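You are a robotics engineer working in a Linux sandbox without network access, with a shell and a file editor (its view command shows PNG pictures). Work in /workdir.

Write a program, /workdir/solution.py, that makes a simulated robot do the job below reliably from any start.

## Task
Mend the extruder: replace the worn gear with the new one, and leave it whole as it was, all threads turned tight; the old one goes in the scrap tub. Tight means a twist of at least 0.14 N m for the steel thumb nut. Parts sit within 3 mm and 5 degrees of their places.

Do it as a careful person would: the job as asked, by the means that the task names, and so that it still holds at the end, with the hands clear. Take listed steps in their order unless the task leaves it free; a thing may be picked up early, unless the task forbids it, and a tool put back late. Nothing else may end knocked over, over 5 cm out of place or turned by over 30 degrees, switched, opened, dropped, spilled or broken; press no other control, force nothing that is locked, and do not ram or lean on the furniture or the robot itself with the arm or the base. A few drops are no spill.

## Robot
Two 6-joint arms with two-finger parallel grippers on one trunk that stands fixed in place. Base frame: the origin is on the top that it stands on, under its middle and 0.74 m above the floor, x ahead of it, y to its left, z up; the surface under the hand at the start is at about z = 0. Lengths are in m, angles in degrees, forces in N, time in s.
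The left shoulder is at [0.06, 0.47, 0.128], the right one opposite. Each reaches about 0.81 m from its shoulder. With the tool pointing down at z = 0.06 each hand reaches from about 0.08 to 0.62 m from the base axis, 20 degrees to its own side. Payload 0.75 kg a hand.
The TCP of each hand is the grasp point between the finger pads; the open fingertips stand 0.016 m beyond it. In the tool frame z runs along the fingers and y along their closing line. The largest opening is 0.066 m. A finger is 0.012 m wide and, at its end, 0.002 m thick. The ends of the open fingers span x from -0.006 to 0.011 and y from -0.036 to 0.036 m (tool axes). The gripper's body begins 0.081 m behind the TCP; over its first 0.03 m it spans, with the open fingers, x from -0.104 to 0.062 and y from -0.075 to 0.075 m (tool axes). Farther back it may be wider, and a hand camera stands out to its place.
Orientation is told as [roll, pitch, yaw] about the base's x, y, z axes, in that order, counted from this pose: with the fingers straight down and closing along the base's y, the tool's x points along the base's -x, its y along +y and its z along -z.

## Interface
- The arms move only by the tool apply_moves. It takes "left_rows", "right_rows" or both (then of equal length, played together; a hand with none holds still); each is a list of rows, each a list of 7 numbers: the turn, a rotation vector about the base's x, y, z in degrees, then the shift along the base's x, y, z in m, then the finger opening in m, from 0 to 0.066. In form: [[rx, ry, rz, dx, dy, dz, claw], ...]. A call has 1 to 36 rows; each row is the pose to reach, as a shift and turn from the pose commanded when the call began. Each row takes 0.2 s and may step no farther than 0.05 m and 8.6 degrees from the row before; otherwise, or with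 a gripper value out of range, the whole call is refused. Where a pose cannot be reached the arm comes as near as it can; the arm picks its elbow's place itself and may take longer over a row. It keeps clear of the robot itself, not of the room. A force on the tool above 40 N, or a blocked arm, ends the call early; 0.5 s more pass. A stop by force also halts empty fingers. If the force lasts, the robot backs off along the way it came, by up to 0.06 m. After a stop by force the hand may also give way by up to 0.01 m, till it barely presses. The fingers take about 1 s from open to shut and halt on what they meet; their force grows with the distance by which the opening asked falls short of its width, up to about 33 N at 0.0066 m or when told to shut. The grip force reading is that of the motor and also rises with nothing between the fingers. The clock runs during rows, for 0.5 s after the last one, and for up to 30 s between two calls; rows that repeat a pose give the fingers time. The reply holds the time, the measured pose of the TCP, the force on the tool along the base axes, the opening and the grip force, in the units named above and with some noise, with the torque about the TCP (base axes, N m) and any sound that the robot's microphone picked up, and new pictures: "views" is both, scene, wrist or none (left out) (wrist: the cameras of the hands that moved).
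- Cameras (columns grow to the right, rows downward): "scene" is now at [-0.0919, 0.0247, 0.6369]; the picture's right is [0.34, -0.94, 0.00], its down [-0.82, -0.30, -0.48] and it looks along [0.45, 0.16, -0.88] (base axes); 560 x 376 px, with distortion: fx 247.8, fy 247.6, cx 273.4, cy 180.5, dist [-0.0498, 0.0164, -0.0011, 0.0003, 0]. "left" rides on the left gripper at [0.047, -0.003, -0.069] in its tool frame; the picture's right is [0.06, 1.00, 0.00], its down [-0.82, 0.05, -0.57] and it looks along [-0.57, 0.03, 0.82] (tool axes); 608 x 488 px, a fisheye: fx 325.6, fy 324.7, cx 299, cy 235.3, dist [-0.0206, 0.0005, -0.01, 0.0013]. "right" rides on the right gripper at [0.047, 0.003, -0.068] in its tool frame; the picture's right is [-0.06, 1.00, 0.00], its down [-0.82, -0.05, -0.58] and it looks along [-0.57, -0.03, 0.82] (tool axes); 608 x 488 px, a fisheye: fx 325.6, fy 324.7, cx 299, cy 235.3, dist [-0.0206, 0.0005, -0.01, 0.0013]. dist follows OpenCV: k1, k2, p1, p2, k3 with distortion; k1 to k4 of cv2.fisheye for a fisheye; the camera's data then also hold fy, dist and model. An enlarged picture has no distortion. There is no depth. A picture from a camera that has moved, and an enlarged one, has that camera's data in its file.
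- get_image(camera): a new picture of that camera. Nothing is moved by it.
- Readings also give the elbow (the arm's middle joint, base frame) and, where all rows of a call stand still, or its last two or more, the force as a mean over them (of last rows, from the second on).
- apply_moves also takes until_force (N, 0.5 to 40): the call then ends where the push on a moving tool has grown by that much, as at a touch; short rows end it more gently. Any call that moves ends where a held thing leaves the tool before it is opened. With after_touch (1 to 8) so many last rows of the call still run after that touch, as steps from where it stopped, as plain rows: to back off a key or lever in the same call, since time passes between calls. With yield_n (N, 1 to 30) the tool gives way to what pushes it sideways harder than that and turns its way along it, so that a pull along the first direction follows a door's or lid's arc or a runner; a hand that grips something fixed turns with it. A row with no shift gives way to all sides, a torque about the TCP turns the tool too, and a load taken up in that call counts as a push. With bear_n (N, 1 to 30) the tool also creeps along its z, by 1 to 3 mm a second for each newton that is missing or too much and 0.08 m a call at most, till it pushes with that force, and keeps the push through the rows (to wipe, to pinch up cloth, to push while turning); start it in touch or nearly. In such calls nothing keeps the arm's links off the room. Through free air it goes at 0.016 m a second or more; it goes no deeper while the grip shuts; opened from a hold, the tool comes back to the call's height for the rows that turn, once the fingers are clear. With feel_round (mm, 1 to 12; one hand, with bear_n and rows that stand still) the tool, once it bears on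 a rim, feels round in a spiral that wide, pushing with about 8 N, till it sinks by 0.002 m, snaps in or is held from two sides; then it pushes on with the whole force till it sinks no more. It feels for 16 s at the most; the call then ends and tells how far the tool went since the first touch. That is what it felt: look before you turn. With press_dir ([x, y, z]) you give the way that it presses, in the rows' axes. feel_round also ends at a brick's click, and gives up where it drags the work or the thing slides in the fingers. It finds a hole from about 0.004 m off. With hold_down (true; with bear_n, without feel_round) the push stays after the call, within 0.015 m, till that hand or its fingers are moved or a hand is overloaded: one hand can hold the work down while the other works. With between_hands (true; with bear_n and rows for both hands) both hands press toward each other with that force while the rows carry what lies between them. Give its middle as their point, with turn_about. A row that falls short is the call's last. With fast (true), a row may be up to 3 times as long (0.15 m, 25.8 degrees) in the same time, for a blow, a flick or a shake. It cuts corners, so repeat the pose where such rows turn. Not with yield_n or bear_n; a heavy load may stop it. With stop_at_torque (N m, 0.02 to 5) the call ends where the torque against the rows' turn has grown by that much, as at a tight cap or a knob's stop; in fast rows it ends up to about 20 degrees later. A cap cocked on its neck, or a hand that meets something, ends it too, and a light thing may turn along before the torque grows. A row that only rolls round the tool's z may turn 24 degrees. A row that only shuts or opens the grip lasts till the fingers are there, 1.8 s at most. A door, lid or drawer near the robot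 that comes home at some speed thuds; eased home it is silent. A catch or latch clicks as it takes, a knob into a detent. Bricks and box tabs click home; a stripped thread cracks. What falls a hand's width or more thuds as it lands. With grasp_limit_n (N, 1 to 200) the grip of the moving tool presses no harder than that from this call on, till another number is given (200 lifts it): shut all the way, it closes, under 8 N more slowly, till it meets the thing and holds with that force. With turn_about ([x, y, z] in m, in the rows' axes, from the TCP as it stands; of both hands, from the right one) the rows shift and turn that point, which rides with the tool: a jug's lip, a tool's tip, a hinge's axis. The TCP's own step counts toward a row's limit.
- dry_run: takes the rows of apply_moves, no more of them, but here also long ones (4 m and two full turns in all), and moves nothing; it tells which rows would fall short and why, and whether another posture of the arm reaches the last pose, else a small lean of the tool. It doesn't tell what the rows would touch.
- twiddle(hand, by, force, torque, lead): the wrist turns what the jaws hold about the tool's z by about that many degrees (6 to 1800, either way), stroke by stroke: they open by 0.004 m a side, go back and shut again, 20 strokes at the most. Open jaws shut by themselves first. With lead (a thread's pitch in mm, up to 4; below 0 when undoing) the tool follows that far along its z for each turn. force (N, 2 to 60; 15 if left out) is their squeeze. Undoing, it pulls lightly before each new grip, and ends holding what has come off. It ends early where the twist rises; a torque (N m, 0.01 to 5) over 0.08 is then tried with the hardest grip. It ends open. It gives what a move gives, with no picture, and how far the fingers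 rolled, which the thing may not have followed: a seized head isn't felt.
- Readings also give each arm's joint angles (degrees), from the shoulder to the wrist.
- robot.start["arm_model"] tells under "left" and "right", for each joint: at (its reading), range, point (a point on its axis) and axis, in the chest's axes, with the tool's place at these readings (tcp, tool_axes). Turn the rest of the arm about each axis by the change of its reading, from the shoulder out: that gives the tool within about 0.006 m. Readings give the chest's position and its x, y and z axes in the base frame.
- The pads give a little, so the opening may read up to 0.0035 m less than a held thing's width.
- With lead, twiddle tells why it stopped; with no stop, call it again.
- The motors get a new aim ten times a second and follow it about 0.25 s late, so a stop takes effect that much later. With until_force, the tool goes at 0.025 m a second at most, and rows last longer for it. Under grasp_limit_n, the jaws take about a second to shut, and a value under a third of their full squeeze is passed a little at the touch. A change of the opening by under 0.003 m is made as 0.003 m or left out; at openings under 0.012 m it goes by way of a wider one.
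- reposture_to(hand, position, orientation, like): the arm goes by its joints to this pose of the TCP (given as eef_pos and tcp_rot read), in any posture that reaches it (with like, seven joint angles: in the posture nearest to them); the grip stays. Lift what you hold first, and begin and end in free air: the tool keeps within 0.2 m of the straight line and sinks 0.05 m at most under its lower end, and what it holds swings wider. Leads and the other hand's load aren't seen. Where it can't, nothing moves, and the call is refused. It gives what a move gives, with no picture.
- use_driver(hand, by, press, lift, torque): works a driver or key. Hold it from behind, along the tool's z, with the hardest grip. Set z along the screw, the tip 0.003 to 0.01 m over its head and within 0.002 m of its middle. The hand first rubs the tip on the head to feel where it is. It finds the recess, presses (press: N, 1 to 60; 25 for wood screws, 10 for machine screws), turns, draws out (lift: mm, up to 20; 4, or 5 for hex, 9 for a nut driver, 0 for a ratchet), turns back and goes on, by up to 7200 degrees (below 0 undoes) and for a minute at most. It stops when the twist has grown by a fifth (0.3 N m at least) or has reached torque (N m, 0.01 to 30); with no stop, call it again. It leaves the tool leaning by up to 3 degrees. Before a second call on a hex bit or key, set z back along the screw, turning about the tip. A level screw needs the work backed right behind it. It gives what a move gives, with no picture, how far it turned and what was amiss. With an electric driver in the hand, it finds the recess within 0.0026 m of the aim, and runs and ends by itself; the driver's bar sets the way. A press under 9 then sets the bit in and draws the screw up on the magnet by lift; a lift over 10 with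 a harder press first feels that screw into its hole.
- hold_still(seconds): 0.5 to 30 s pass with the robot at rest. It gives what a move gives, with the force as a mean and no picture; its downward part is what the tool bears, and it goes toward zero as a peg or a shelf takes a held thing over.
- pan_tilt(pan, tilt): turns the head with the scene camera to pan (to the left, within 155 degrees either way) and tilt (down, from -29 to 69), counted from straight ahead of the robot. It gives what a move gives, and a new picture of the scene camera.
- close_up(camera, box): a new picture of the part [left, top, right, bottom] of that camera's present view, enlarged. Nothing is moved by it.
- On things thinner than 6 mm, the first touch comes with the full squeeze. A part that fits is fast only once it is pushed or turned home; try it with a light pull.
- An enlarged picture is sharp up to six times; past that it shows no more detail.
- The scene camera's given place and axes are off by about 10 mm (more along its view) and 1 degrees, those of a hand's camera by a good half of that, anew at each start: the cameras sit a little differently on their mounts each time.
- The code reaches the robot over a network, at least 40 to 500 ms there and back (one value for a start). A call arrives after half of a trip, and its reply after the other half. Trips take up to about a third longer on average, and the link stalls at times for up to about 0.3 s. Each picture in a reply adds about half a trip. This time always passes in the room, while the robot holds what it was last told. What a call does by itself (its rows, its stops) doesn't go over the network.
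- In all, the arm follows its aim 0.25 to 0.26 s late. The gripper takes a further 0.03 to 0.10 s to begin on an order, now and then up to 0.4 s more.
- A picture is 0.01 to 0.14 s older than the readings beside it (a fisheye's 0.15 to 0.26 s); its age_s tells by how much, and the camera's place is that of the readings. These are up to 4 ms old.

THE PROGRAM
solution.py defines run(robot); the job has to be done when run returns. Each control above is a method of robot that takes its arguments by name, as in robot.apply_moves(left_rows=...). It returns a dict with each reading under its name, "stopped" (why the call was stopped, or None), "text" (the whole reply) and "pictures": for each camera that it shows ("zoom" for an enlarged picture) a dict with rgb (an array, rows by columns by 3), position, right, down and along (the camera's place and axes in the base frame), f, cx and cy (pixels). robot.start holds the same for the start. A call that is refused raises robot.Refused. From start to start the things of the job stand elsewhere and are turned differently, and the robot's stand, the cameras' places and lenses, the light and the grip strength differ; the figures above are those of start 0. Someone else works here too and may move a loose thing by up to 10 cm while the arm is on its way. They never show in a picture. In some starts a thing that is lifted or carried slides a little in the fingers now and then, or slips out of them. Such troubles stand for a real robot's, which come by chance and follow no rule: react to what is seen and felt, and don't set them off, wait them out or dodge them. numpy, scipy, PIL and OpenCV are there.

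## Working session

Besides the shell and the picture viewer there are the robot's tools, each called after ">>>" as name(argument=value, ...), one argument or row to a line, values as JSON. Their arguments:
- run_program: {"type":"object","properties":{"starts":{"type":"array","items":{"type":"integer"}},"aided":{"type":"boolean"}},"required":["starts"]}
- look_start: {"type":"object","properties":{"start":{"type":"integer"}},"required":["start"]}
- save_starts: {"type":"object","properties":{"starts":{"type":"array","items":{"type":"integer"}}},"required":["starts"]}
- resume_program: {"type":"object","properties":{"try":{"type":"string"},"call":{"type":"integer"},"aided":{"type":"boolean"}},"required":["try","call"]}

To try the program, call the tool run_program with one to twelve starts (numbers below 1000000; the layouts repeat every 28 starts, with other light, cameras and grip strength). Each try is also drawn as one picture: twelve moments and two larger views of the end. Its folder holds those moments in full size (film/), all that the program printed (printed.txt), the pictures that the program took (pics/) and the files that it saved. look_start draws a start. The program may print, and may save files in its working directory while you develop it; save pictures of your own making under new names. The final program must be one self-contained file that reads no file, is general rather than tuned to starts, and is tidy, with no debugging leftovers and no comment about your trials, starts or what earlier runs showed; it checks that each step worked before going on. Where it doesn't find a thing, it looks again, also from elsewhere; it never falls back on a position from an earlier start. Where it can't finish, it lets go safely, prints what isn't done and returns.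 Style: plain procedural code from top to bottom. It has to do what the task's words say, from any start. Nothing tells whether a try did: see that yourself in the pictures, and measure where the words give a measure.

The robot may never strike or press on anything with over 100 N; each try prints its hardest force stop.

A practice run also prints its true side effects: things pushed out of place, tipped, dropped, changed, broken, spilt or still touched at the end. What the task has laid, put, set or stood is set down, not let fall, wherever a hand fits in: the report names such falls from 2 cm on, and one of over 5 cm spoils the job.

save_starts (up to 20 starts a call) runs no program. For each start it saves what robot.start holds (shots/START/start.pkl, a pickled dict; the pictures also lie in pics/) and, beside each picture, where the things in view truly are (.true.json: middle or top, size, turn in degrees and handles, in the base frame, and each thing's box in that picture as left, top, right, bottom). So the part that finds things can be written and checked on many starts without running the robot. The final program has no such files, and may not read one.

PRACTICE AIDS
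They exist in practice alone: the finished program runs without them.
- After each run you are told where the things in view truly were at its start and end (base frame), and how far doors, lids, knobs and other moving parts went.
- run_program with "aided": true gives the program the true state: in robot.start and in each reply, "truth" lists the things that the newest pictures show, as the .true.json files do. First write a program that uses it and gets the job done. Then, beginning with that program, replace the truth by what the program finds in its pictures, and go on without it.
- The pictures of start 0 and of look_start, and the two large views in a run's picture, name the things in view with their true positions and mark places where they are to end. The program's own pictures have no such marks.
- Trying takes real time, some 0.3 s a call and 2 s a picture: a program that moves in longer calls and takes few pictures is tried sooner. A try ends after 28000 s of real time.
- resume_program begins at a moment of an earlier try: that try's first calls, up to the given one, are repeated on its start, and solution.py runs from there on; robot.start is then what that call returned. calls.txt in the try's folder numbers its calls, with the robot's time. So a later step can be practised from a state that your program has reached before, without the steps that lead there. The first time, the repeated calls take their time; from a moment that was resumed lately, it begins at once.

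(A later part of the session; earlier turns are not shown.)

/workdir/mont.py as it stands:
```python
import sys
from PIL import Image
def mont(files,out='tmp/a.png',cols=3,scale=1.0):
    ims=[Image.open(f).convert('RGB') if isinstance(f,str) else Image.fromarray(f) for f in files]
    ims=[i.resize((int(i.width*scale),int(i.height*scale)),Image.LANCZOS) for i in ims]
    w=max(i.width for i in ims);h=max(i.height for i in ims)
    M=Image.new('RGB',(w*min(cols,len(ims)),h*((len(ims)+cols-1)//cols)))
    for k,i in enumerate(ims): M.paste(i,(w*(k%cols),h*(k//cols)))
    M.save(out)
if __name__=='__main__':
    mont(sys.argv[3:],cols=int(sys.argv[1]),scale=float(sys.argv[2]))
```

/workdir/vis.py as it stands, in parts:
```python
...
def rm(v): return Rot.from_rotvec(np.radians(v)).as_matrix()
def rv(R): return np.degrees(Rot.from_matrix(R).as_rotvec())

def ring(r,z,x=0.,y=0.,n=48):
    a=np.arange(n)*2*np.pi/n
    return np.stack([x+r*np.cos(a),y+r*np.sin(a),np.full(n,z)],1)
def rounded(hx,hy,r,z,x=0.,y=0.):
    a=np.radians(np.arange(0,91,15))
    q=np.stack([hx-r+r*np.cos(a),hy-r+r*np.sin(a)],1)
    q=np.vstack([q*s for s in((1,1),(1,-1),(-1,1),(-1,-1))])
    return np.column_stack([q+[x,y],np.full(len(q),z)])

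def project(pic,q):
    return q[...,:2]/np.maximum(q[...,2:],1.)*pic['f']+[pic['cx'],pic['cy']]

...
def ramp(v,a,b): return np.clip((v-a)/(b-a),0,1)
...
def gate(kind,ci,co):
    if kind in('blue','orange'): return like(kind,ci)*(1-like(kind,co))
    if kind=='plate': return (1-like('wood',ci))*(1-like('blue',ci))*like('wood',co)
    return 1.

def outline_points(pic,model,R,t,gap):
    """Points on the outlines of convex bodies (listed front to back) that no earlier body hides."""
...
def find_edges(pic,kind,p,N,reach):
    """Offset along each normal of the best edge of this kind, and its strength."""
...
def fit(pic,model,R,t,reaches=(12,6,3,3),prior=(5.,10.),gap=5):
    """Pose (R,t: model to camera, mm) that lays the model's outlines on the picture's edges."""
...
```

View /workdir/tmp/a.png

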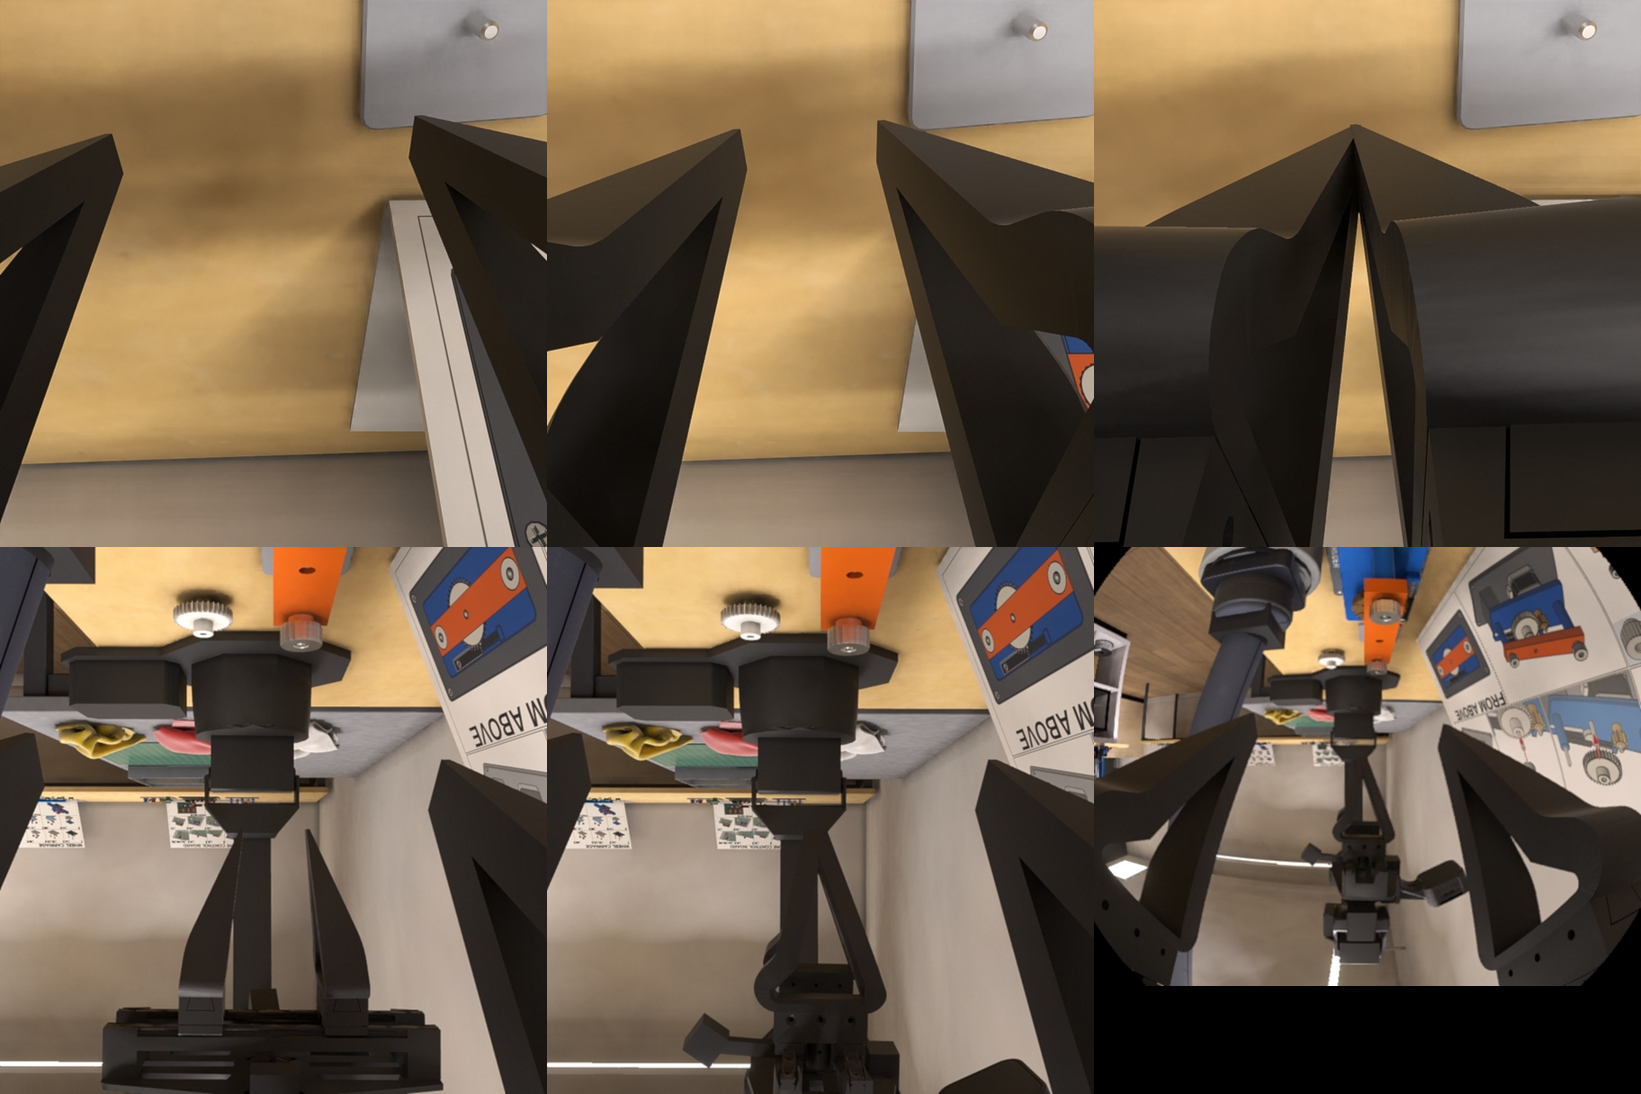

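```bash
cd /workdir; cat >> vis.py <<'E'

def search(pic,model,R,t,shifts):
    """Of these shifts (model axes), the one at which the outlines best part the right colours."""
    if 'float' not in pic: pic['float']=pic['rgb'].astype('f4')
    img=cv2.GaussianBlur(pic['float'],(0,0),1.5)
    total=np.zeros(len(shifts))
    for k,kind,P,N,p,_,_ in outline_points(pic,model,R,t,12):
        if not len(p) or kind=='any': continue
        uv=project(pic,(P[None]+shifts[:,None])@R.T+t)
        ci,co=[cv2.remap(img,*(uv+s*N).astype('f4').transpose(2,0,1),cv2.INTER_LINEAR) for s in(-6,6)]
        total+=(gate(kind,ci,co)*(co.sum(-1)>0)).sum(1)
    return t+R@shifts[np.argmax(total)]
def grid(r,step):
    a=np.arange(-r,r+.1,step)
    return np.array([[x,y,0] for x in a for y in a])
def dark_mask(pic):
    return cv2.dilate(cv2.morphologyEx((pic['rgb'].max(2)<60).astype('u1'),cv2.MORPH_OPEN,np.ones((9,9))),np.ones((9,9)))
E
cat > mod0.py <<'E'
def slab(hx,hy,r,z0,z1,c=0.,x=0.,y=0.):
    return np.vstack([rounded(hx-k,hy-k,max(r-k,.01),z,x,y) for k,z in((c,z1),(0,z1-c),(0,z0+c),(c,z0))])
def rod(r,z0,z1,x=0.,y=0.): return np.vstack([ring(r,z0,x,y),ring(r,z1,x,y)])
def machine(nuts=(-1,1),bridge=True,gear=True):
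    m=[]
    for s in nuts:
        m+=[('any',ring(3.3,107.1,0,s*54),False),('any',ring(8.67,107.1,0,s*54),True),(None,rod(9,95,107,0,s*54),True)]
    m+=[(None,rod(2.5,85,106,0,s*54),True) for s in(-1,1)]
    if bridge: m+=[('any',ring(2.93,95,0,-7.66),False),('orange',slab(12,64,0,85,95),True)]
    if gear: m+=[(None,rod(24,58,66,0,-7.66),True),(None,rod(8,66,84,0,-7.66),True)]
    m+=[(None,rod(7,48,85,0,s*54),True) for s in(-1,1)]
    m+=[(None,slab(5,40,0,48,57,0,25,-14),True)]
    m+=[('blue',slab(30.08,63.95,5.5,42.3,48.3,.8),True),('plate',slab(45.2,80.3,5.6,1.2,5.2,.8),True)]
    return m
E
cat > arm0.py <<'E'
import pickle,time
from PIL import Image
DOWN=np.diag([-1.,1.,-1.])
S={};ARM={}
def rpy(r): return Rot.from_euler('xyz',r,degrees=True).as_matrix()@DOWN
def upd(r):
    S.update({k:v for k,v in r.items() if k!='pictures'})
    return r
def read(h): return np.array(S[h+'_eef_pos'])*1000,rpy(S[h+'_tcp_rot'])
def cam_of(p): return np.array(p['position'])*1000,np.array([p['right'],p['down'],p['along']]).T
def setup(robot):
    upd(robot.start)
    for h in('left','right'):
        p,R=read(h);c,C=cam_of(robot.start['pictures'][h])
        ARM[h]=dict(model=robot.start['arm_model'][h],cam_p=R.T@(c-p),cam_R=R.T@C,dp=np.zeros(3),dR=np.eye(3),width=66.)
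        ARM[h]['nom_p']=ARM[h]['cam_p'].copy()
def jacobian(h):
    """TCP turn (degrees) and shift (mm) for a degree of each of the six joints."""
    m=ARM[h]['model'];R=np.eye(3);t=np.zeros(3);axes=[]
    for i in(0,1,3,4,5,6):
        a=R@m['axis'][i];p=R@m['point'][i]+t
        axes.append((a,p))
        T=rm(a*(S[h+'_joint angles'][i]-m['at'][i]))
        R=T@R;t=T@(t-p)+p
    tcp=R@m['tcp']+t
    return np.array([np.r_[a,np.cross(a,tcp-p)*1000*np.pi/180] for a,p in axes]).T
def send(robot,h,steps,width=None,**kw):
    if width is not None: ARM[h]['width']=width
    rows=[[float(x) for x in(*s[:3],*(np.array(s[3:])/1000),ARM[h]['width']/1000)] for s in steps]
    r=upd(robot.apply_moves(**{h+'_rows':rows},**kw))
    if r['stopped']: print('STOPPED',r['stopped'])
    return r
def line(a,b,mm=25,deg=8):
    a,b=np.array(a,float),np.array(b,float)
    n=int(max(1,np.ceil(np.linalg.norm((b-a)[3:])/mm),np.ceil(np.linalg.norm((b-a)[:3])/deg)))
    return [a+(b-a)*(i+1)/n for i in range(n)]
Z6=np.zeros(6)
def true(h):
    p,R=read(h);return p+ARM[h]['dp'],ARM[h]['dR']@R
def error(h,p,R):
    p0,R0=true(h);return np.r_[rv(R@R0.T),np.array(p)-p0]
def go(robot,h,p,R,width=None,**kw): return send(robot,h,line(Z6,error(h,p,R)),width,**kw)
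def cycle(robot,h,e,lift=8,amp=(.6,.6,1.,1.5,1.5,2.)):
    J=jacobian(h)
    dq=np.linalg.solve(J,[0,0,0,0,0,-1.])
    s=np.where(abs(dq)>.01,np.sign(dq),1)
    s[[0,3,5]]=1
    back=J@(-s*np.array(amp))+[0,0,0,0,0,lift]
    up=np.array([0,0,0,0,0,lift+4.])
    steps=line(Z6,e*0+up)+line(up,e+back)+[e+back]+[e+back*k for k in(.7,.4,.2,.08,0)]
    return send(robot,h,steps)
def show(h,tag=''):
    print(tag,S['clock'],np.round(true(h)[0],1),np.round(rv(true(h)[1]@rpy([0,0,S[h+'_tcp_rot'][2]]).T),1),'F',S[h+'_ft_force'],'M',S[h+'_moment'],'w',S[h+'_width'],S[h+'_gripper_force'])
def keep(n,p):
    Image.fromarray(p['rgb']).save(n+'.png')
    pickle.dump(({k:v for k,v in p.items() if k!='float'},dict(S),{h:dict(a) for h,a in ARM.items()}),open(n+'.pkl','wb'))
def view(h):
    p,R=true(h);C=R@ARM[h]['cam_R'];c=p+R@ARM[h]['cam_p']
    return C.T,-C.T@c
def snap(robot,h,box): 
    return upd(robot.close_up(camera=h,box=box))['pictures']['zoom']
def sight(robot,h,model,first=False,box=(140,40,460,340),name=None):
    pic=snap(robot,h,list(box));pic['hidden']=dark_mask(pic)
    R,t=view(h)
    if first:
        t=search(pic,model,R,t,grid(36,2));R,t,*q=fit(pic,model,R,t,(20,14,10))
    R,t,*q=fit(pic,model,R,t)
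    C,c=R.T,-R.T@t
    Rt=C@ARM[h]['cam_R'].T;pt=c-Rt@ARM[h]['cam_p']
    p,Rr=read(h)
    ARM[h]['dp']=pt-p;ARM[h]['dR']=Rt@cam_of(pic)[1].T@Rr@ARM[h]['cam_R']@Rr.T@np.eye(3) if False else Rt@Rr.T
    pic['pose']=(R,t);pic['q']=q
    if name: keep(name,pic)
    return pic
def find_machine(robot):
    pic=robot.start['pictures']['scene']
    for t in robot.start['truth']:
        if t['name']=='gear bridge': o=np.array(t['centre'])*[1000,1000,0]
    for h in ARM: ARM[h]['dp']=-o
    return o
E
cat > main.py <<'E'
def run(robot):
    setup(robot);o=find_machine(robot);h='right'
    p,R=true(h)
    go(robot,h,[p[0],p[1],330],R)
    go(robot,h,[20,-200,300],rpy([0,0,45]))
    go(robot,h,[0,-80,170],rpy([0,0,90]))
    M=machine()
    pic=sight(robot,h,M,True,name='first');print(pic['q'],ARM[h]['dp']+o,rv(ARM[h]['dR']))
    T=np.array([0,-54,135.])
    cycle(robot,h,error(h,T,rpy([0,0,90])))
    rng=np.random.default_rng(0)
    def rep(tag,T,Rt):
        e=error(h,T,Rt);pic=sight(robot,h,M,name=tag);e2=error(h,T,Rt)
        print(tag,'read err',np.round(e,1),'seen err',np.round(e2,2),np.round(pic['q'],2),'dp',np.round(ARM[h]['dp']+o,2),np.round(rv(ARM[h]['dR']),2))
    rep('s',T,rpy([0,0,90]))
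    for i in range(8):
        Ti=T+(rng.uniform(-2,2,3) if i%2 else 0)
        cycle(robot,h,error(h,Ti,rpy([0,0,90])));rep(f'c{i}',Ti,rpy([0,0,90]))
    T=true(h)[0]
    for i in range(4):
        send(robot,h,line(Z6,[0,0,0,0,0,-2.5],1));T=T-[0,0,2.5];rep(f'd{i}',T,rpy([0,0,90]))
    T=np.array([0,0,150.]);go(robot,h,T,rpy([0,0,90]))
    for i,y in enumerate((90,45,0,45,90,135,180)):
        go(robot,h,T,rpy([0,0,y]));rep(f'y{i}',T,rpy([0,0,y]))
    go(robot,h,[0,-130,150],rpy([0,0,90]))
    for i,w in enumerate((66,40,18)):
        send(robot,h,[Z6]*6,w);keep(f'f{i}',snap(robot,h,[140,100,460,420]))
E
cat > build.sh <<'E'
cat vis.py mod0.py arm0.py ${1:-main.py} > solution.py; python3 -m py_compile solution.py
E
sh build.sh
```

```text
(no output)
```

>>> run_program(
  starts=[7,1,18],
  aided=true,
)

```text
start 7: the program ran to its end; ended at 82 s after 52 calls; force stops 0; side effects: none; picture: runs/008_start7/film.png
truly, at the start (base frame, m): new gear middle [0.027, -0.296, 0.014], turned 119.0 degrees; gear bridge middle [0.095, -0.02, 0.09], turned -90.0 degrees; steel thumb nut middle [0.095, 0.034, 0.101], turned -90.0 degrees; steel thumb nut middle [0.095, -0.074, 0.101], turned -90.0 degrees; worn gear middle [0.095, -0.028, 0.062], turned -90.0 degrees; scrap tub top [0.095, 0.25, 0.004], turned -90.0 degrees
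truly, at the end (base frame, m): new gear middle [0.027, -0.296, 0.014], turned 119.0 degrees; gear bridge middle [0.095, -0.02, 0.09], turned -90.0 degrees; steel thumb nut middle [0.095, 0.034, 0.101], turned -90.0 degrees; steel thumb nut middle [0.095, -0.074, 0.101], turned -90.0 degrees; worn gear middle [0.095, -0.028, 0.062], turned -90.0 degrees; scrap tub top [0.095, 0.25, 0.004], turned -90.0 degrees; gear holder middle [0.105, -0.21, 0.009], turned -90.0 degrees; leaflet middle [0.255, -0.026, 0.142], turned -94.0 degrees; scrap tub middle [0.095, 0.25, 0.015], turned -90.0 degrees
 [4.37e+02 9.40e-01 2.70e-01] dp [ 1.84 -1.02  6.38] [-0.83 -0.67 -1.89]
c4 read err [ 0.   0.1  0.1  0.4 -0.2 -0.3] seen err [ 0.05  0.11  0.05  0.42  0.1  -0.09] [4.37e+02 9.70e-01 2.50e-01] dp [ 1.78 -1.3   6.19] [-0.84 -0.72 -1.86]
c5 read err [-0.  -0.2 -0.1  0.   0.2 -1.7] seen err [-0.05 -0.19 -0.04  0.22  0.21 -2.03] [4.13e+02 9.40e-01 2.40e-01] dp [ 1.61 -1.29  6.51] [-0.84 -0.73 -1.87]
c6 read err [-0.2  0.2  0.1 -1.  -0.1  1.1] seen err [-0.16  0.11  0.13 -0.83 -0.16  1.27] [4.51e+02 9.60e-01 2.50e-01] dp [ 1.43 -1.24  6.33] [-0.83 -0.62 -1.94]
c7 read err [-0.3  0.   0.   0.4 -0.2 -1.5] seen err [-0.21  0.06  0.02  0.4   0.13 -0.96] [4.42e+02 9.60e-01 2.50e-01] dp [ 1.44 -1.57  5.77] [-0.88 -0.67 -1.93]
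d0 read err [-0.2  0.1  0.   0.6  0.2 -0.3] seen err [-0.24  0.05  0.01  0.5  -0.3  -0.73] [4.12e+02 9.60e-01 2.40e-01] dp [ 1.54 -1.06  6.2 ] [-0.85 -0.66 -1.92]
d1 read err [-0.2  0.1  0.   0.7 -0.5 -1. ] seen err [-0.27  0.05  0.01  0.6  -0.42 -1.18] [4.24e+02 9.70e-01 2.50e-01] dp [ 1.65 -1.15  6.35] [-0.82 -0.66 -1.91]
d2 read err [-0.3  0.   0.   0.6 -0.3 -0.4] seen err [-0.22  0.04  0.01  0.7  -0.2  -0.12] [4.26e+02 9.70e-01 2.40e-01] dp [ 1.54 -1.27  6.09] [-0.87 -0.66 -1.91]
d3 read err [-0.3  0.   0.   0.7 -0.6 -0.2] seen err [-0.3   0.05  0.    0.71 -0.72 -0.37] [4.1e+02 9.6e-01 2.4e-01] dp [ 1.53 -1.14  6.24] [-0.89 -0.66 -1.91]
y0 read err [ 0.5 -0.4  0.   0.8 -1.1 -0.3] seen err [ 0.3  -0.24  0.15  0.64 -0.76 -0.22] [4.1e+02 9.7e-01 2.5e-01] dp [ 1.66 -1.44  6.12] [-0.69 -0.77 -2.05]
y1 read err [ 0.2  1.8 -0.1  0.  -2.1 -0.3] seen err [ 0.35  1.73 -0.02 -0.56 -2.81 -0.29] [4.41e+02 9.30e-01 2.50e-01] dp [ 2.26 -0.69  6.09] [-0.83 -0.69 -2.09]
y2 read err [ 0.6  1.6 -0.2  0.  -1.4  4.9] seen err [ 0.63  1.59 -0.17 -0.98 -1.12  4.8 ] [4.8e+02 9.1e-01 4.6e-01] dp [ 3.28 -0.98  6.2 ] [-0.81 -0.71 -2.14]
y3 read err [ 1.4 -1.6  0.7  1.8  3.   3. ] seen err [ 1.38 -1.61  0.37  2.44  2.12  2.27] [4.72e+02 9.50e-01 2.20e-01] dp [ 2.66 -0.12  6.93] [-0.74 -0.74 -1.83]
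y4 read err [ 0.9 -1.7 -0.1 -0.5  0.1 -3.1] seen err [ 0.85 -1.61  0.13  0.66  1.35 -2.27] [4.41e+02 9.80e-01 2.10e-01] dp [ 1.54 -1.35  6.07] [-0.74 -0.8  -2.01]
y5 read err [ 0.7 -1.3  0.1 -0.4  0.8 -4.5] seen err [ 0.89 -1.33  0.14 -0.04  1.74 -4.55] [3.6e+02 9.8e-01 1.5e-01] dp [ 1.14 -2.34  6.15] [-0.87 -0.8  -2.04]
y6 read err [ 0.7 -1.1  0.1 -1.  -1.4 -1.5] seen err [ 0.64 -1.13 -0.01 -1.7  -0.46 -1.4 ] [276.     0.87   0.28] dp [ 1.8  -3.24  6.  ] [-0.83 -0.78 -1.97]

start 1: the program ran to its end; ended at 75 s after 52 calls; force stops 0; side effects: none; picture: runs/008_start1/film.png
truly, at the start (base frame, m): new gear middle [0.017, -0.305, 0.014], turned 126.0 degrees; gear bridge middle [0.095, -0.12, 0.09], turned -90.0 degrees; steel thumb nut middle [0.095, -0.066, 0.101], turned -90.0 degrees; steel thumb nut middle [0.095, -0.174, 0.101], turned -90.0 degrees; worn gear middle [0.095, -0.128, 0.062], turned -90.0 degrees; scrap tub top [0.095, 0.15, 0.004], turned -90.0 degrees; leaflet middle [0.253, -0.076, 0.142], turned -86.0 degrees; gear holder middle [0.105, -0.31, 0.009], turned -90.0 degrees
truly, at the end (base frame, m): new gear middle [0.017, -0.305, 0.014], turned 126.0 degrees; gear bridge middle [0.095, -0.12, 0.09], turned -90.0 degrees; steel thumb nut middle [0.095, -0.066, 0.101], turned -90.0 degrees; steel thumb nut middle [0.095, -0.174, 0.101], turned -90.0 degrees; worn gear middle [0.095, -0.128, 0.062], turned -90.0 degrees; scrap tub top [0.095, 0.15, 0.004], turned -90.0 degrees; gear holder middle [0.105, -0.31, 0.009], turned -90.0 degrees; leaflet middle [0.253, -0.076, 0.142], turned -86.0 degrees; scrap tub middle [0.095, 0.15, 0.015], turned -90.0 degrees
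r [ 0.11 -0.12  0.05  0.06  0.34  0.65] [4.27e+02 9.60e-01 2.30e-01] dp [-7.09  5.31 -6.6 ] [1.21 0.89 2.54]
c4 read err [-0.3  0.2 -0.1 -0.5  0.2 -0.1] seen err [-0.25  0.25 -0.17 -0.61  0.18 -0.29] [4.15e+02 9.70e-01 2.10e-01] dp [-6.99  5.32 -6.41] [1.17 0.83 2.56]
c5 read err [ 0.2  0.1  0.1  0.1 -0.7 -0.9] seen err [ 0.14  0.08  0.14  0.25 -0.56 -0.67] [4.29e+02 9.70e-01 2.20e-01] dp [-7.12  5.18 -6.65] [1.18 0.89 2.54]
c6 read err [-0.1 -0.1 -0.1  0.7 -0.3  0.4] seen err [-0.05 -0.28 -0.02  1.2  -0.41  0.06] [4.59e+02 9.70e-01 2.30e-01] dp [-7.6   5.31 -6.36] [1.17 1.05 2.51]
c7 read err [ 0.1 -0.2  0.1  0.   0.4  0.1] seen err [ 0.05 -0.02  0.08 -0.34  0.39  0.31] [4.67e+02 9.80e-01 2.20e-01] dp [-7.22  5.27 -6.59] [1.17 0.89 2.51]
d0 read err [-0.  -0.   0.2  0.  -0.1  0.1] seen err [-0.06  0.    0.1   0.08 -0.19 -0.13] [4.3e+02 9.8e-01 2.3e-01] dp [-7.29  5.37 -6.37] [1.19 0.87 2.59]
d1 read err [ 0.   0.   0.1  0.4 -0.3 -0.6] seen err [ 0.06 -0.02  0.11  0.16 -0.23 -0.44] [4.72e+02 9.80e-01 2.20e-01] dp [-7.07  5.3  -6.55] [1.17 0.89 2.58]
d2 read err [ 0.2 -0.1  0.1  0.3  1.  -0.2] seen err [ 0.06 -0.01  0.12  0.34  0.68 -0.36] [4.54e+02 9.90e-01 2.10e-01] dp [-7.15  5.6  -6.44] [1.26 0.78 2.57]
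d3 read err [-0.1  0.1  0.1  0.  -0.7 -0.3] seen err [-0.04  0.01  0.15  0.39 -0.27 -0.4 ] [4.58e+02 9.90e-01 2.20e-01] dp [-7.5   5.15 -6.29] [1.16 0.86 2.54]
y0 read err [ 0.3  0.   0.  -0.9 -0.7  0.3] seen err [ 0.03 -0.02  0.01 -1.03 -1.    0.43] [4.47e+02 9.80e-01 2.20e-01] dp [-7.37  5.4  -6.43] [1.39 0.89 2.58]
y1 read err [ 0.3 -0.5 -0.5  1.5 -0.3 -0.7] seen err [ 0.33  3.4  -0.23  6.67 -1.36 -1.23] [133.     0.26   0.42] dp [-12.57   6.46  -5.87] [ 1.31 -3.    2.37]
y2 read err [-1.5  0.5 -0.2  0.7 -2.2  3. ] seen err [-0.92  2.07 -0.77  3.46 -1.99  1.25] [47.    0.09  0.54] dp [-15.36   6.29  -4.15] [ 0.75 -4.59  2.95]
y3 read err [ 2.5  0.8  1.   1.2  1.7 -2.6] seen err [ 1.89 -0.89  1.34 -1.3   1.78 -1.71] [127.     0.28   0.36] dp [-12.9    6.22  -4.99] [ 1.43 -2.95  2.51]
y4 read err [ 2.2  1.5  0.  -1.6  0.7 -0.7] seen err [ 2.3  -2.41 -0.41 -6.79  1.62  0.86] [5.13e+02 9.90e-01 2.40e-01] dp [-7.71  5.28 -6.56] [1.42 0.99 2.81]
y5 read err [-0.4 -0.6  0.2 -0.3 -2.2  3.5] seen err [ 0.16 -0.66  0.45  0.89  0.72  3.23] [3.79e+02 9.80e-01 2.90e-01] dp [-8.89  2.38 -6.33] [0.86 1.05 2.55]
y6 read err [-0.8 -0.5 -0.2  0.5  0.1  0. ] seen err [ 1.04 -0.42 -0.7  -0.92 -1.41 -1.01] [156.     0.47   0.48] dp [-7.48  3.91 -5.29] [-1.02  1.04  2.99]

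start 18: the program ran to its end; ended at 67 s after 52 calls; force stops 0; side effects: none; picture: runs/008_start18/film.png
truly, at the start (base frame, m): new gear middle [0.089, 0.083, 0.014], turned -140.0 degrees; gear bridge middle [0.095, -0.07, 0.09], turned -90.0 degrees; steel thumb nut middle [0.095, -0.016, 0.101], turned -90.0 degrees; steel thumb nut middle [0.095, -0.124, 0.101], turned -90.0 degrees; worn gear middle [0.095, -0.078, 0.062], turned -90.0 degrees; scrap tub top [0.095, 0.2, 0.004], turned -90.0 degrees; leaflet middle [0.264, -0.071, 0.142], turned -88.0 degrees; gear holder middle [0.105, -0.26, 0.009], turned -90.0 degrees
truly, at the end (base frame, m): new gear middle [0.089, 0.083, 0.014], turned -140.0 degrees; gear bridge middle [0.095, -0.07, 0.09], turned -90.0 degrees; steel thumb nut middle [0.095, -0.016, 0.101], turned -90.0 degrees; steel thumb nut middle [0.095, -0.124, 0.101], turned -90.0 degrees; worn gear middle [0.095, -0.078, 0.062], turned -90.0 degrees; scrap tub top [0.095, 0.2, 0.004], turned -90.0 degrees; gear holder middle [0.105, -0.26, 0.009], turned -90.0 degrees; leaflet middle [0.264, -0.071, 0.142], turned -88.0 degrees; scrap tub middle [0.095, 0.2, 0.015], turned -90.0 degrees
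2 9.40e-01 3.60e-01] dp [ 2.58 -4.32  0.34] [-0.28 -0.68  1.1 ]
c4 read err [-0.   0.3  0.3 -2.6  0.6  0.7] seen err [ 0.04  0.29  0.27 -2.41  0.29  0.74] [3.97e+02 9.50e-01 3.30e-01] dp [ 2.41 -3.99  0.26] [-0.35 -0.68  1.13]
c5 read err [-0.1 -0.  -0.1  0.6  0.7  1.1] seen err [-0.02  0.04 -0.05  0.54  0.86  0.81] [3.89e+02 9.60e-01 3.20e-01] dp [ 2.49 -4.14  0.56] [-0.39 -0.74  1.05]
c6 read err [-0.   0.1 -0.1 -0.3 -0.9 -2. ] seen err [-0.08  0.05 -0.13 -0.36 -1.08 -1.94] [3.94e+02 9.40e-01 3.20e-01] dp [ 2.56 -3.92  0.54] [-0.33 -0.65  1.12]
c7 read err [-0.1 -0.1  0.2 -0.8 -0.  -0.7] seen err [-0.05 -0.04  0.22 -0.76  0.15 -0.67] [3.92e+02 9.60e-01 3.20e-01] dp [ 2.5  -4.09  0.48] [-0.36 -0.75  1.07]
d0 read err [-0.  -0.   0.2  1.1  1.   0.4] seen err [-0.02 -0.06  0.21  0.85  0.86  0.41] [3.62e+02 9.70e-01 3.10e-01] dp [ 2.75 -3.95  0.47] [-0.39 -0.73  1.08]
d1 read err [ 0.1 -0.1  0.2  1.1  0.1  0. ] seen err [ 0.02 -0.08  0.2   1.16  0.25  0.1 ] [3.7e+02 9.6e-01 3.3e-01] dp [ 2.75 -4.14  0.38] [-0.33 -0.71  1.1 ]
d2 read err [-0.1 -0.1  0.2  1.4  0.1  0.1] seen err [ 0.01 -0.09  0.2   1.39  0.09  0.23] [3.88e+02 9.50e-01 3.20e-01] dp [ 2.71 -4.08  0.25] [-0.41 -0.71  1.1 ]
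d3 read err [ 0.  -0.1  0.2  1.4 -0.3  0.5] seen err [-0.05 -0.1   0.19  1.36 -0.41  0.38] [3.6e+02 9.4e-01 3.3e-01] dp [ 2.75 -3.98  0.4 ] [-0.36 -0.7   1.1 ]
y0 read err [ 0.3 -0.1 -0.   0.1  0.2  1.2] seen err [-0.14 -0.15  0.12  0.44  0.19  2.07] [3.88e+02 9.40e-01 2.90e-01] dp [ 2.36 -3.99 -0.47] [ 0.03 -0.65  0.97]
y1 read err [-0.3  0.8 -0.4  0.5 -0.9 -0. ] seen err [-0.21  1.37 -0.35  2.06 -2.95 -0.09] [4.5e+02 9.2e-01 3.1e-01] dp [ 0.84 -1.95 -0.41] [-0.08 -1.23  0.95]
y2 read err [-0.   1.2  0.   0.9 -2.1  1.4] seen err [ 0.16  1.83  0.05  1.24 -4.57  1.36] [4.76e+02 9.40e-01 4.20e-01] dp [ 0.46  0.57 -0.36] [-0.28 -1.82  0.95]
y3 read err [ 1.8 -0.6  0.4  1.7  1.8  1.3] seen err [ 1.55 -1.11  0.52  1.33  4.28  0.95] [4.63e+02 9.50e-01 2.60e-01] dp [ 0.87 -1.88 -0.05] [-0.02 -1.3   0.81]
y4 read err [ 1.1 -0.7 -0.1 -1.4  1.4 -3.4] seen err [ 1.24 -1.32 -0.16 -3.    3.31 -3.14] [4.14e+02 9.60e-01 3.10e-01] dp [ 2.5  -3.81 -0.36] [-0.14 -0.68  0.89]
y5 read err [ 0.7 -0.9  0.3 -1.4 -0.5 -1.3] seen err [ 1.53 -1.01  0.26 -3.63 -0.91 -1.33] [3.49e+02 9.70e-01 2.20e-01] dp [ 4.73 -3.39 -0.37] [-0.97 -0.53  0.94]
y6 read err [ 1.  -1.3 -0.2  0.8 -2.8  3. ] seen err [ 1.57 -1.02 -0.32 -1.03 -4.51  2.89] [2.72e+02 8.90e-01 2.50e-01] dp [ 6.53 -1.69 -0.29] [-1.57 -0.77  1.05]
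```

```bash
cd /workdir
cat > t2.py <<'E'
import pickle
from ba import *
from mont import mont
exec(open('mod0.py').read())
DOWN=np.diag([-1.,1.,-1.])
def rpy(r): return Rot.from_euler('xyz',r,degrees=True).as_matrix()@DOWN
M=machine()
res={}
for s in (7,1,18):
    D=[]
    for n in ['y0','y1','y2','y3','y4','y5','y6']:
        pic,S,A=pickle.load(open(f'runs/008_start{s}/{n}.pkl','rb'))
        if n=='y0': a=A['right']
        p=np.array(S['right_eef_pos'])*1000;Rr=rpy(S['right_tcp_rot'])
        Cr=np.array([pic['right'],pic['down'],pic['along']]).T
        Rr=Cr@a['cam_R'].T
        Rt=a['dR']@Rr;C=Rt@a['cam_R'];c=p+a['dp']+Rt@a['cam_p']
        R,t=C.T,-C.T@c
        t=search(pic,M,R,t,grid(16,1));R,t,*q=fit(pic,M,R,t,(30,20,20,14,10,6,3,3),prior=(20,40))
        print(s,n,np.round(q,2),end=';')
        if q[1]>.85: D.append((p,Rr,R.T,-R.T@t))
    def r(x):
        o=[]
        for p,Rr,C,c in D:
            Rt=rm(x[:3])@Rr;Cx=Rt@rm([x[6],x[7],0])@a['cam_R'];cx=p+x[3:6]+Rt@(a['cam_p']+[x[8],x[9],0])
            o+=list(rv(Cx@C.T)*2)+list(cx-c)
        return np.array(o)
    z=least_squares(r,np.zeros(10));print('\n',np.round(z.x,2),'res',np.round(z.fun.reshape(-1,6).std(0),2))
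    res[s]=(rm([z.x[6],z.x[7],0])@a['cam_R'],a['cam_p']+[z.x[8],z.x[9],0])
pickle.dump(res,open('tmp/he.pkl','wb'))
# triangulate corners roughly
ims=[]
for s in (7,1,18):
    pic,S,A=pickle.load(open(f'runs/008_start{s}/f1.pkl','rb'));C,c=res[s]
    im=pic['rgb'].copy()
    for x in(-5,0,5):
      for z in (16,6,-4):
        for y in(-20,20):
            u=project(pic,(np.array([x,y,z])-c)@C);cv2.circle(im,tuple(map(int,u.round())),2,(255,0,0) if z==16 else (0,255,0),-1)
    ims.append(im)
mont(ims,cols=3)
E
python3 t2.py
```

```text
7 y0 [4.1e+02 9.7e-01 2.5e-01];7 y1 [4.41e+02 9.30e-01 2.40e-01];7 y2 [4.78e+02 9.00e-01 4.60e-01];7 y3 [4.72e+02 9.50e-01 2.20e-01];7 y4 [4.41e+02 9.80e-01 2.10e-01];7 y5 [3.6e+02 9.8e-01 1.5e-01];7 y6 [2.76e+02 8.70e-01 2.60e-01];
 [-8.000e-01 -6.600e-01 -2.060e+00 -9.240e+01  1.792e+01  6.200e+00
  6.000e-02 -4.000e-02 -7.700e-01  1.250e+00] res [0.19 0.06 0.03 0.15 0.3  0.35]
1 y0 [4.47e+02 9.80e-01 2.20e-01];1 y1 [4.77e+02 9.60e-01 2.80e-01];1 y2 [5.32e+02 9.50e-01 2.30e-01];1 y3 [4.92e+02 9.80e-01 2.10e-01];1 y4 [5.13e+02 9.90e-01 2.50e-01];1 y5 [3.78e+02 9.70e-01 2.70e-01];1 y6 [3.19e+02 9.30e-01 2.80e-01];
 [  0.68   0.39   2.55 -99.56 122.05  -6.66  -0.46  -0.49  -2.69   2.46] res [0.21 0.13 0.15 0.2  0.27 0.14]
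18 y0 [3.88e+02 9.40e-01 2.90e-01];18 y1 [4.5e+02 9.2e-01 3.1e-01];18 y2 [4.75e+02 9.30e-01 4.10e-01];18 y3 [4.64e+02 9.50e-01 2.60e-01];18 y4 [4.16e+02 9.60e-01 3.00e-01];18 y5 [3.49e+02 9.70e-01 2.30e-01];18 y6 [2.68e+02 8.80e-01 2.30e-01];
 [ -0.85  -1.39   0.92 -91.37  69.39  -0.82  -0.66  -0.56   3.57   0.29] res [0.27 0.1  0.06 0.17 0.34 0.21]
```

View /workdir/tmp/a.png

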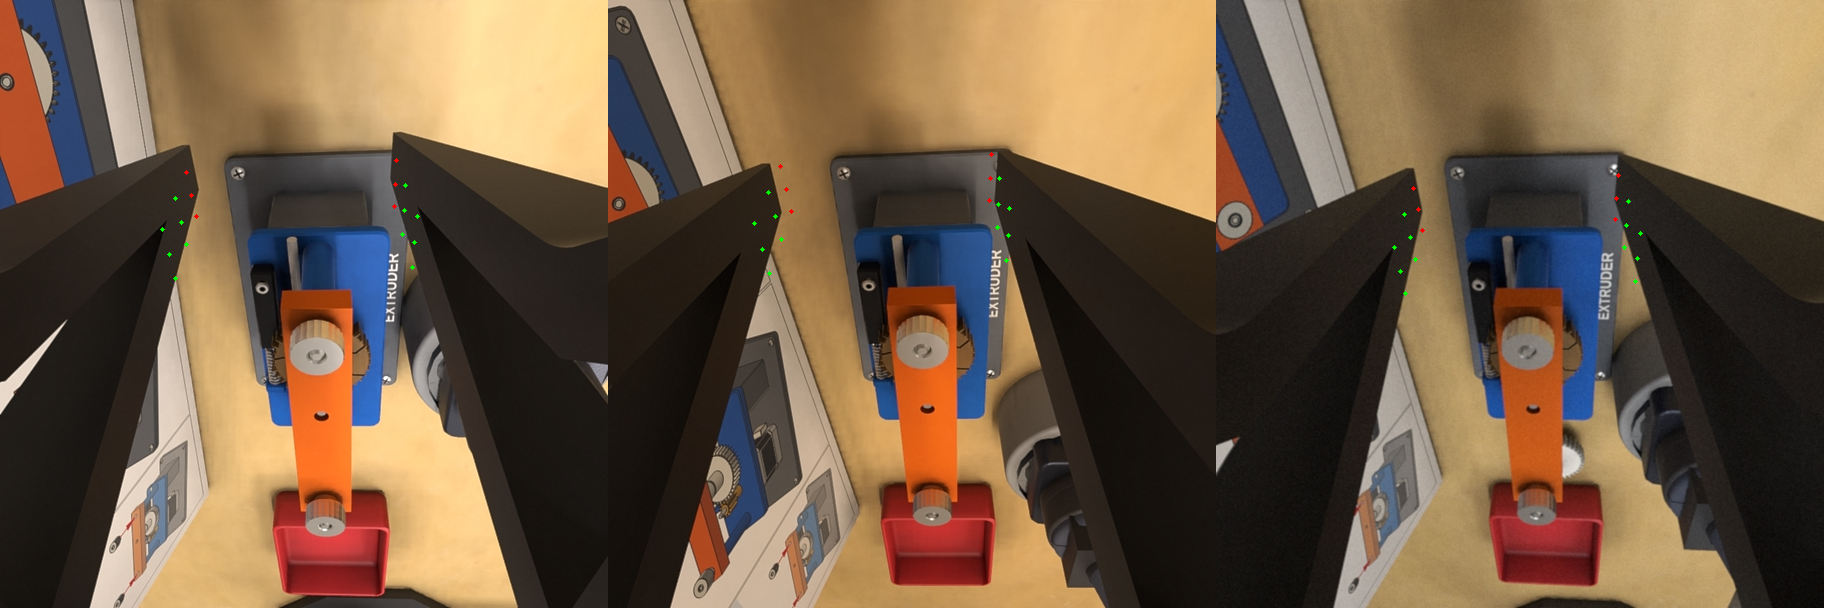

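```bash
cd /workdir; cat > t3.py <<'E'
import pickle
from ba import *
import vis,ba
from mont import mont
exec(open('mod0.py').read())
he=pickle.load(open('tmp/he.pkl','rb'))
# manual initial points from f1 pictures (w=40): left A, left B, right A, right B, left inner line pt, right inner pt, left outer pt, right outer pt
man={7:[(189,146),(198,190),(394,133),(391,178)],1:[(161,163),(173,212),(390,153),(387,203)],18:[(197,169),(206,211),(401,157),(398,199)]}
pics={s:[pickle.load(open(f'runs/008_start{s}/f{i}.pkl','rb')) for i in range(3)] for s in he}
def cam(s,x): 
    C,c=he[s];Z=rm([0,0,x[0]]);return Z@C,Z@c+[0,0,x[1]]
def r(x):
    o=[]
    for i,s in enumerate(he):
        C,c=cam(s,x[4+2*i:6+2*i]);w=pics[s][1][1]['right_width']*500
        P=np.array([[x[0],-w,16],[x[1],-w-x[3],x[2]],[x[0],w,16],[x[1],w+x[3],x[2]]])
        o+=list((project(pics[s][1][0],(P-c)@C)-man[s]).ravel())
    return np.r_[o,x[3]*3]
z=least_squares(r,[8,0,16,0]+[0]*6);print(np.round(z.x,2),np.round(z.fun,1))
par=dict(xa=z.x[0],xb=z.x[1],zb=z.x[2],ya=0,yb=0,th=1.3,xbb=-14,ybb=2,xab=14,yab=14)
def mk(p,w):
    m=[]
    for s in(-1,1):
        V=np.array([[p['xa'],p['ya'],16],[p['xb'],p['yb'],p['zb']],[p['xa'],p['ya']+p['th'],16],[p['xbb'],p['ybb'],-25],[p['xab'],p['yab'],-10]])
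        V[:,1]=s*(V[:,1]+w/2)
        m+=[('dark',V[[0,1]],False),('dark',V[[0,2]],False),('dark',V[[1,3]],False),('dark',V[[2,4]],False)]
    return m
views=[]
for i,s in enumerate(he):
    C,c=cam(s,z.x[4+2*i:6+2*i])
    for pic,S,A in pics[s]: views.append([pic,C.T,-C.T@c,S['right_width']*1000])
# direct least squares with shared poses
def segs(p,w):
    out=[]
    for s in(-1,1):
        V=np.array([[p[0],p[3],16],[p[1],p[4],p[2]],[p[0],p[3]+p[5],16],[p[6],p[7],-25],[p[8],p[9],-5]])
        V[:,1]=s*(V[:,1]+w/2)
        for a,b,n,sg in((0,1,8,1),(0,2,1,-1),(1,3,30,1),(2,4,20,-1)):
            u=((np.arange(n)+.7)/(n+.4))[:,None]
            out.append((V[a]*(1-u)+V[b]*u,np.tile((V[b]-V[a])*sg*s,(n,1))))
    return np.vstack([o[0] for o in out]),np.vstack([o[1] for o in out])
def cam6(s,x):
    C,c=he[s];return rm(x[:3])@C,c+x[3:]
x=np.r_[z.x[0],z.x[1],z.x[2],0,0,1.3,-14,2,14,10,np.concatenate([[0,0,z.x[4+2*i],0,0,z.x[5+2*i]] for i in range(3)])]
for i,s in enumerate(he): x[13+6*i:15+6*i]=(rm([0,0,z.x[4+2*i]])@he[s][1]-he[s][1])[:2]
for reach in(60,50,30,20,10,6,3,3):
    obs=[]
    for i,s in enumerate(he):
        C,c=cam6(s,x[10+6*i:16+6*i])
        for pic,S,A in pics[s]:
            w=S['right_width']*1000
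            P,D=segs(x,w);p=project(pic,(P-c)@C);d=project(pic,(P+D*.01-c)@C)-p;d/=np.linalg.norm(d,axis=1)[:,None]
            N=np.stack([-d[:,1],d[:,0]],1)
            vis.gate=lambda k,ci,co: ramp(ci.max(-1),85,60)*ramp(co.max(-1)-ci.max(-1),10,40)
            off,sc=find_edges(pic,'dark',p,N,reach)
            ok=(sc>12)&(p>3).all(1)&(p<604).all(1)
            obs.append((i,s,pic,w,N,p+N*off[:,None],ok))
    def r(x):
        o=[]
        for i,s,pic,w,N,Q,ok in obs:
            C,c=cam6(s,x[10+6*i:16+6*i]);P,D=segs(x,w)
            o.append(((project(pic,(P-c)@C)-Q)*N).sum(1)[ok])
        for i,s in enumerate(he):
            o.append(x[10+6*i:12+6*i]*1.);o.append((x[13+6*i:15+6*i]-(rm([0,0,x[12+6*i]])@he[s][1]-he[s][1])[:2])*1.)
        return np.concatenate(o)
    z2=least_squares(r,x,loss='cauchy',f_scale=max(.5,reach/4));x=z2.x
    print(reach,len(z2.fun),np.median(abs(z2.fun)).round(2))
print(np.round(x[:10],2));print(np.round(z2.fun[-12:].reshape(3,4),2));print(np.round(x[10:].reshape(3,6),2))
ims=[]
for i,s,pic,w,N,Q,ok in obs[:3]:
    im=pic['rgb'].copy();C,c=cam6(s,x[10+6*i:16+6*i])
    for u,k in zip(project(pic,(segs(x,w)[0]-c)@C),ok): cv2.circle(im,tuple(map(int,u.round())),1,(0,255,0) if k else (255,0,0),-1)
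    ims.append(im)
mont(ims,cols=3)
E
python3 t3.py
```

```text
[ 8.2  -2.07 16.86  0.15  0.37 -5.2  -0.95  6.34  0.07 -1.93] [-0.9 -0.2 -0.1 -0.1 -1.4 -0.  -0.3  0.5  0.4  0.9 -0.  -0.5 -0.6  0.9
 -0.8 -0.5 -1.1 -0.5 -1.   0.1 -0.1 -1.1  0.   0.7  0.5]
60 974 0.96
50 978 0.78
30 972 0.43
20 963 0.22
10 941 0.12
6 942 0.11
3 938 0.1
3 937 0.1
[ 8.390e+00 -1.380e+00  1.568e+01  1.000e-02 -1.600e-01  1.560e+00
 -1.645e+01  4.080e+00  1.242e+01  1.117e+01]
[[ 0.11  0.1  -0.02  0.15]
 [ 0.33 -0.09 -0.03  0.4 ]
 [ 0.17 -0.01  0.05  0.11]]
[[ 0.11  0.1   0.16 -0.03  0.29 -5.77]
 [ 0.33 -0.09 -0.33  0.01  0.14  6.31]
 [ 0.17 -0.01  0.09  0.04  0.19 -2.  ]]
```

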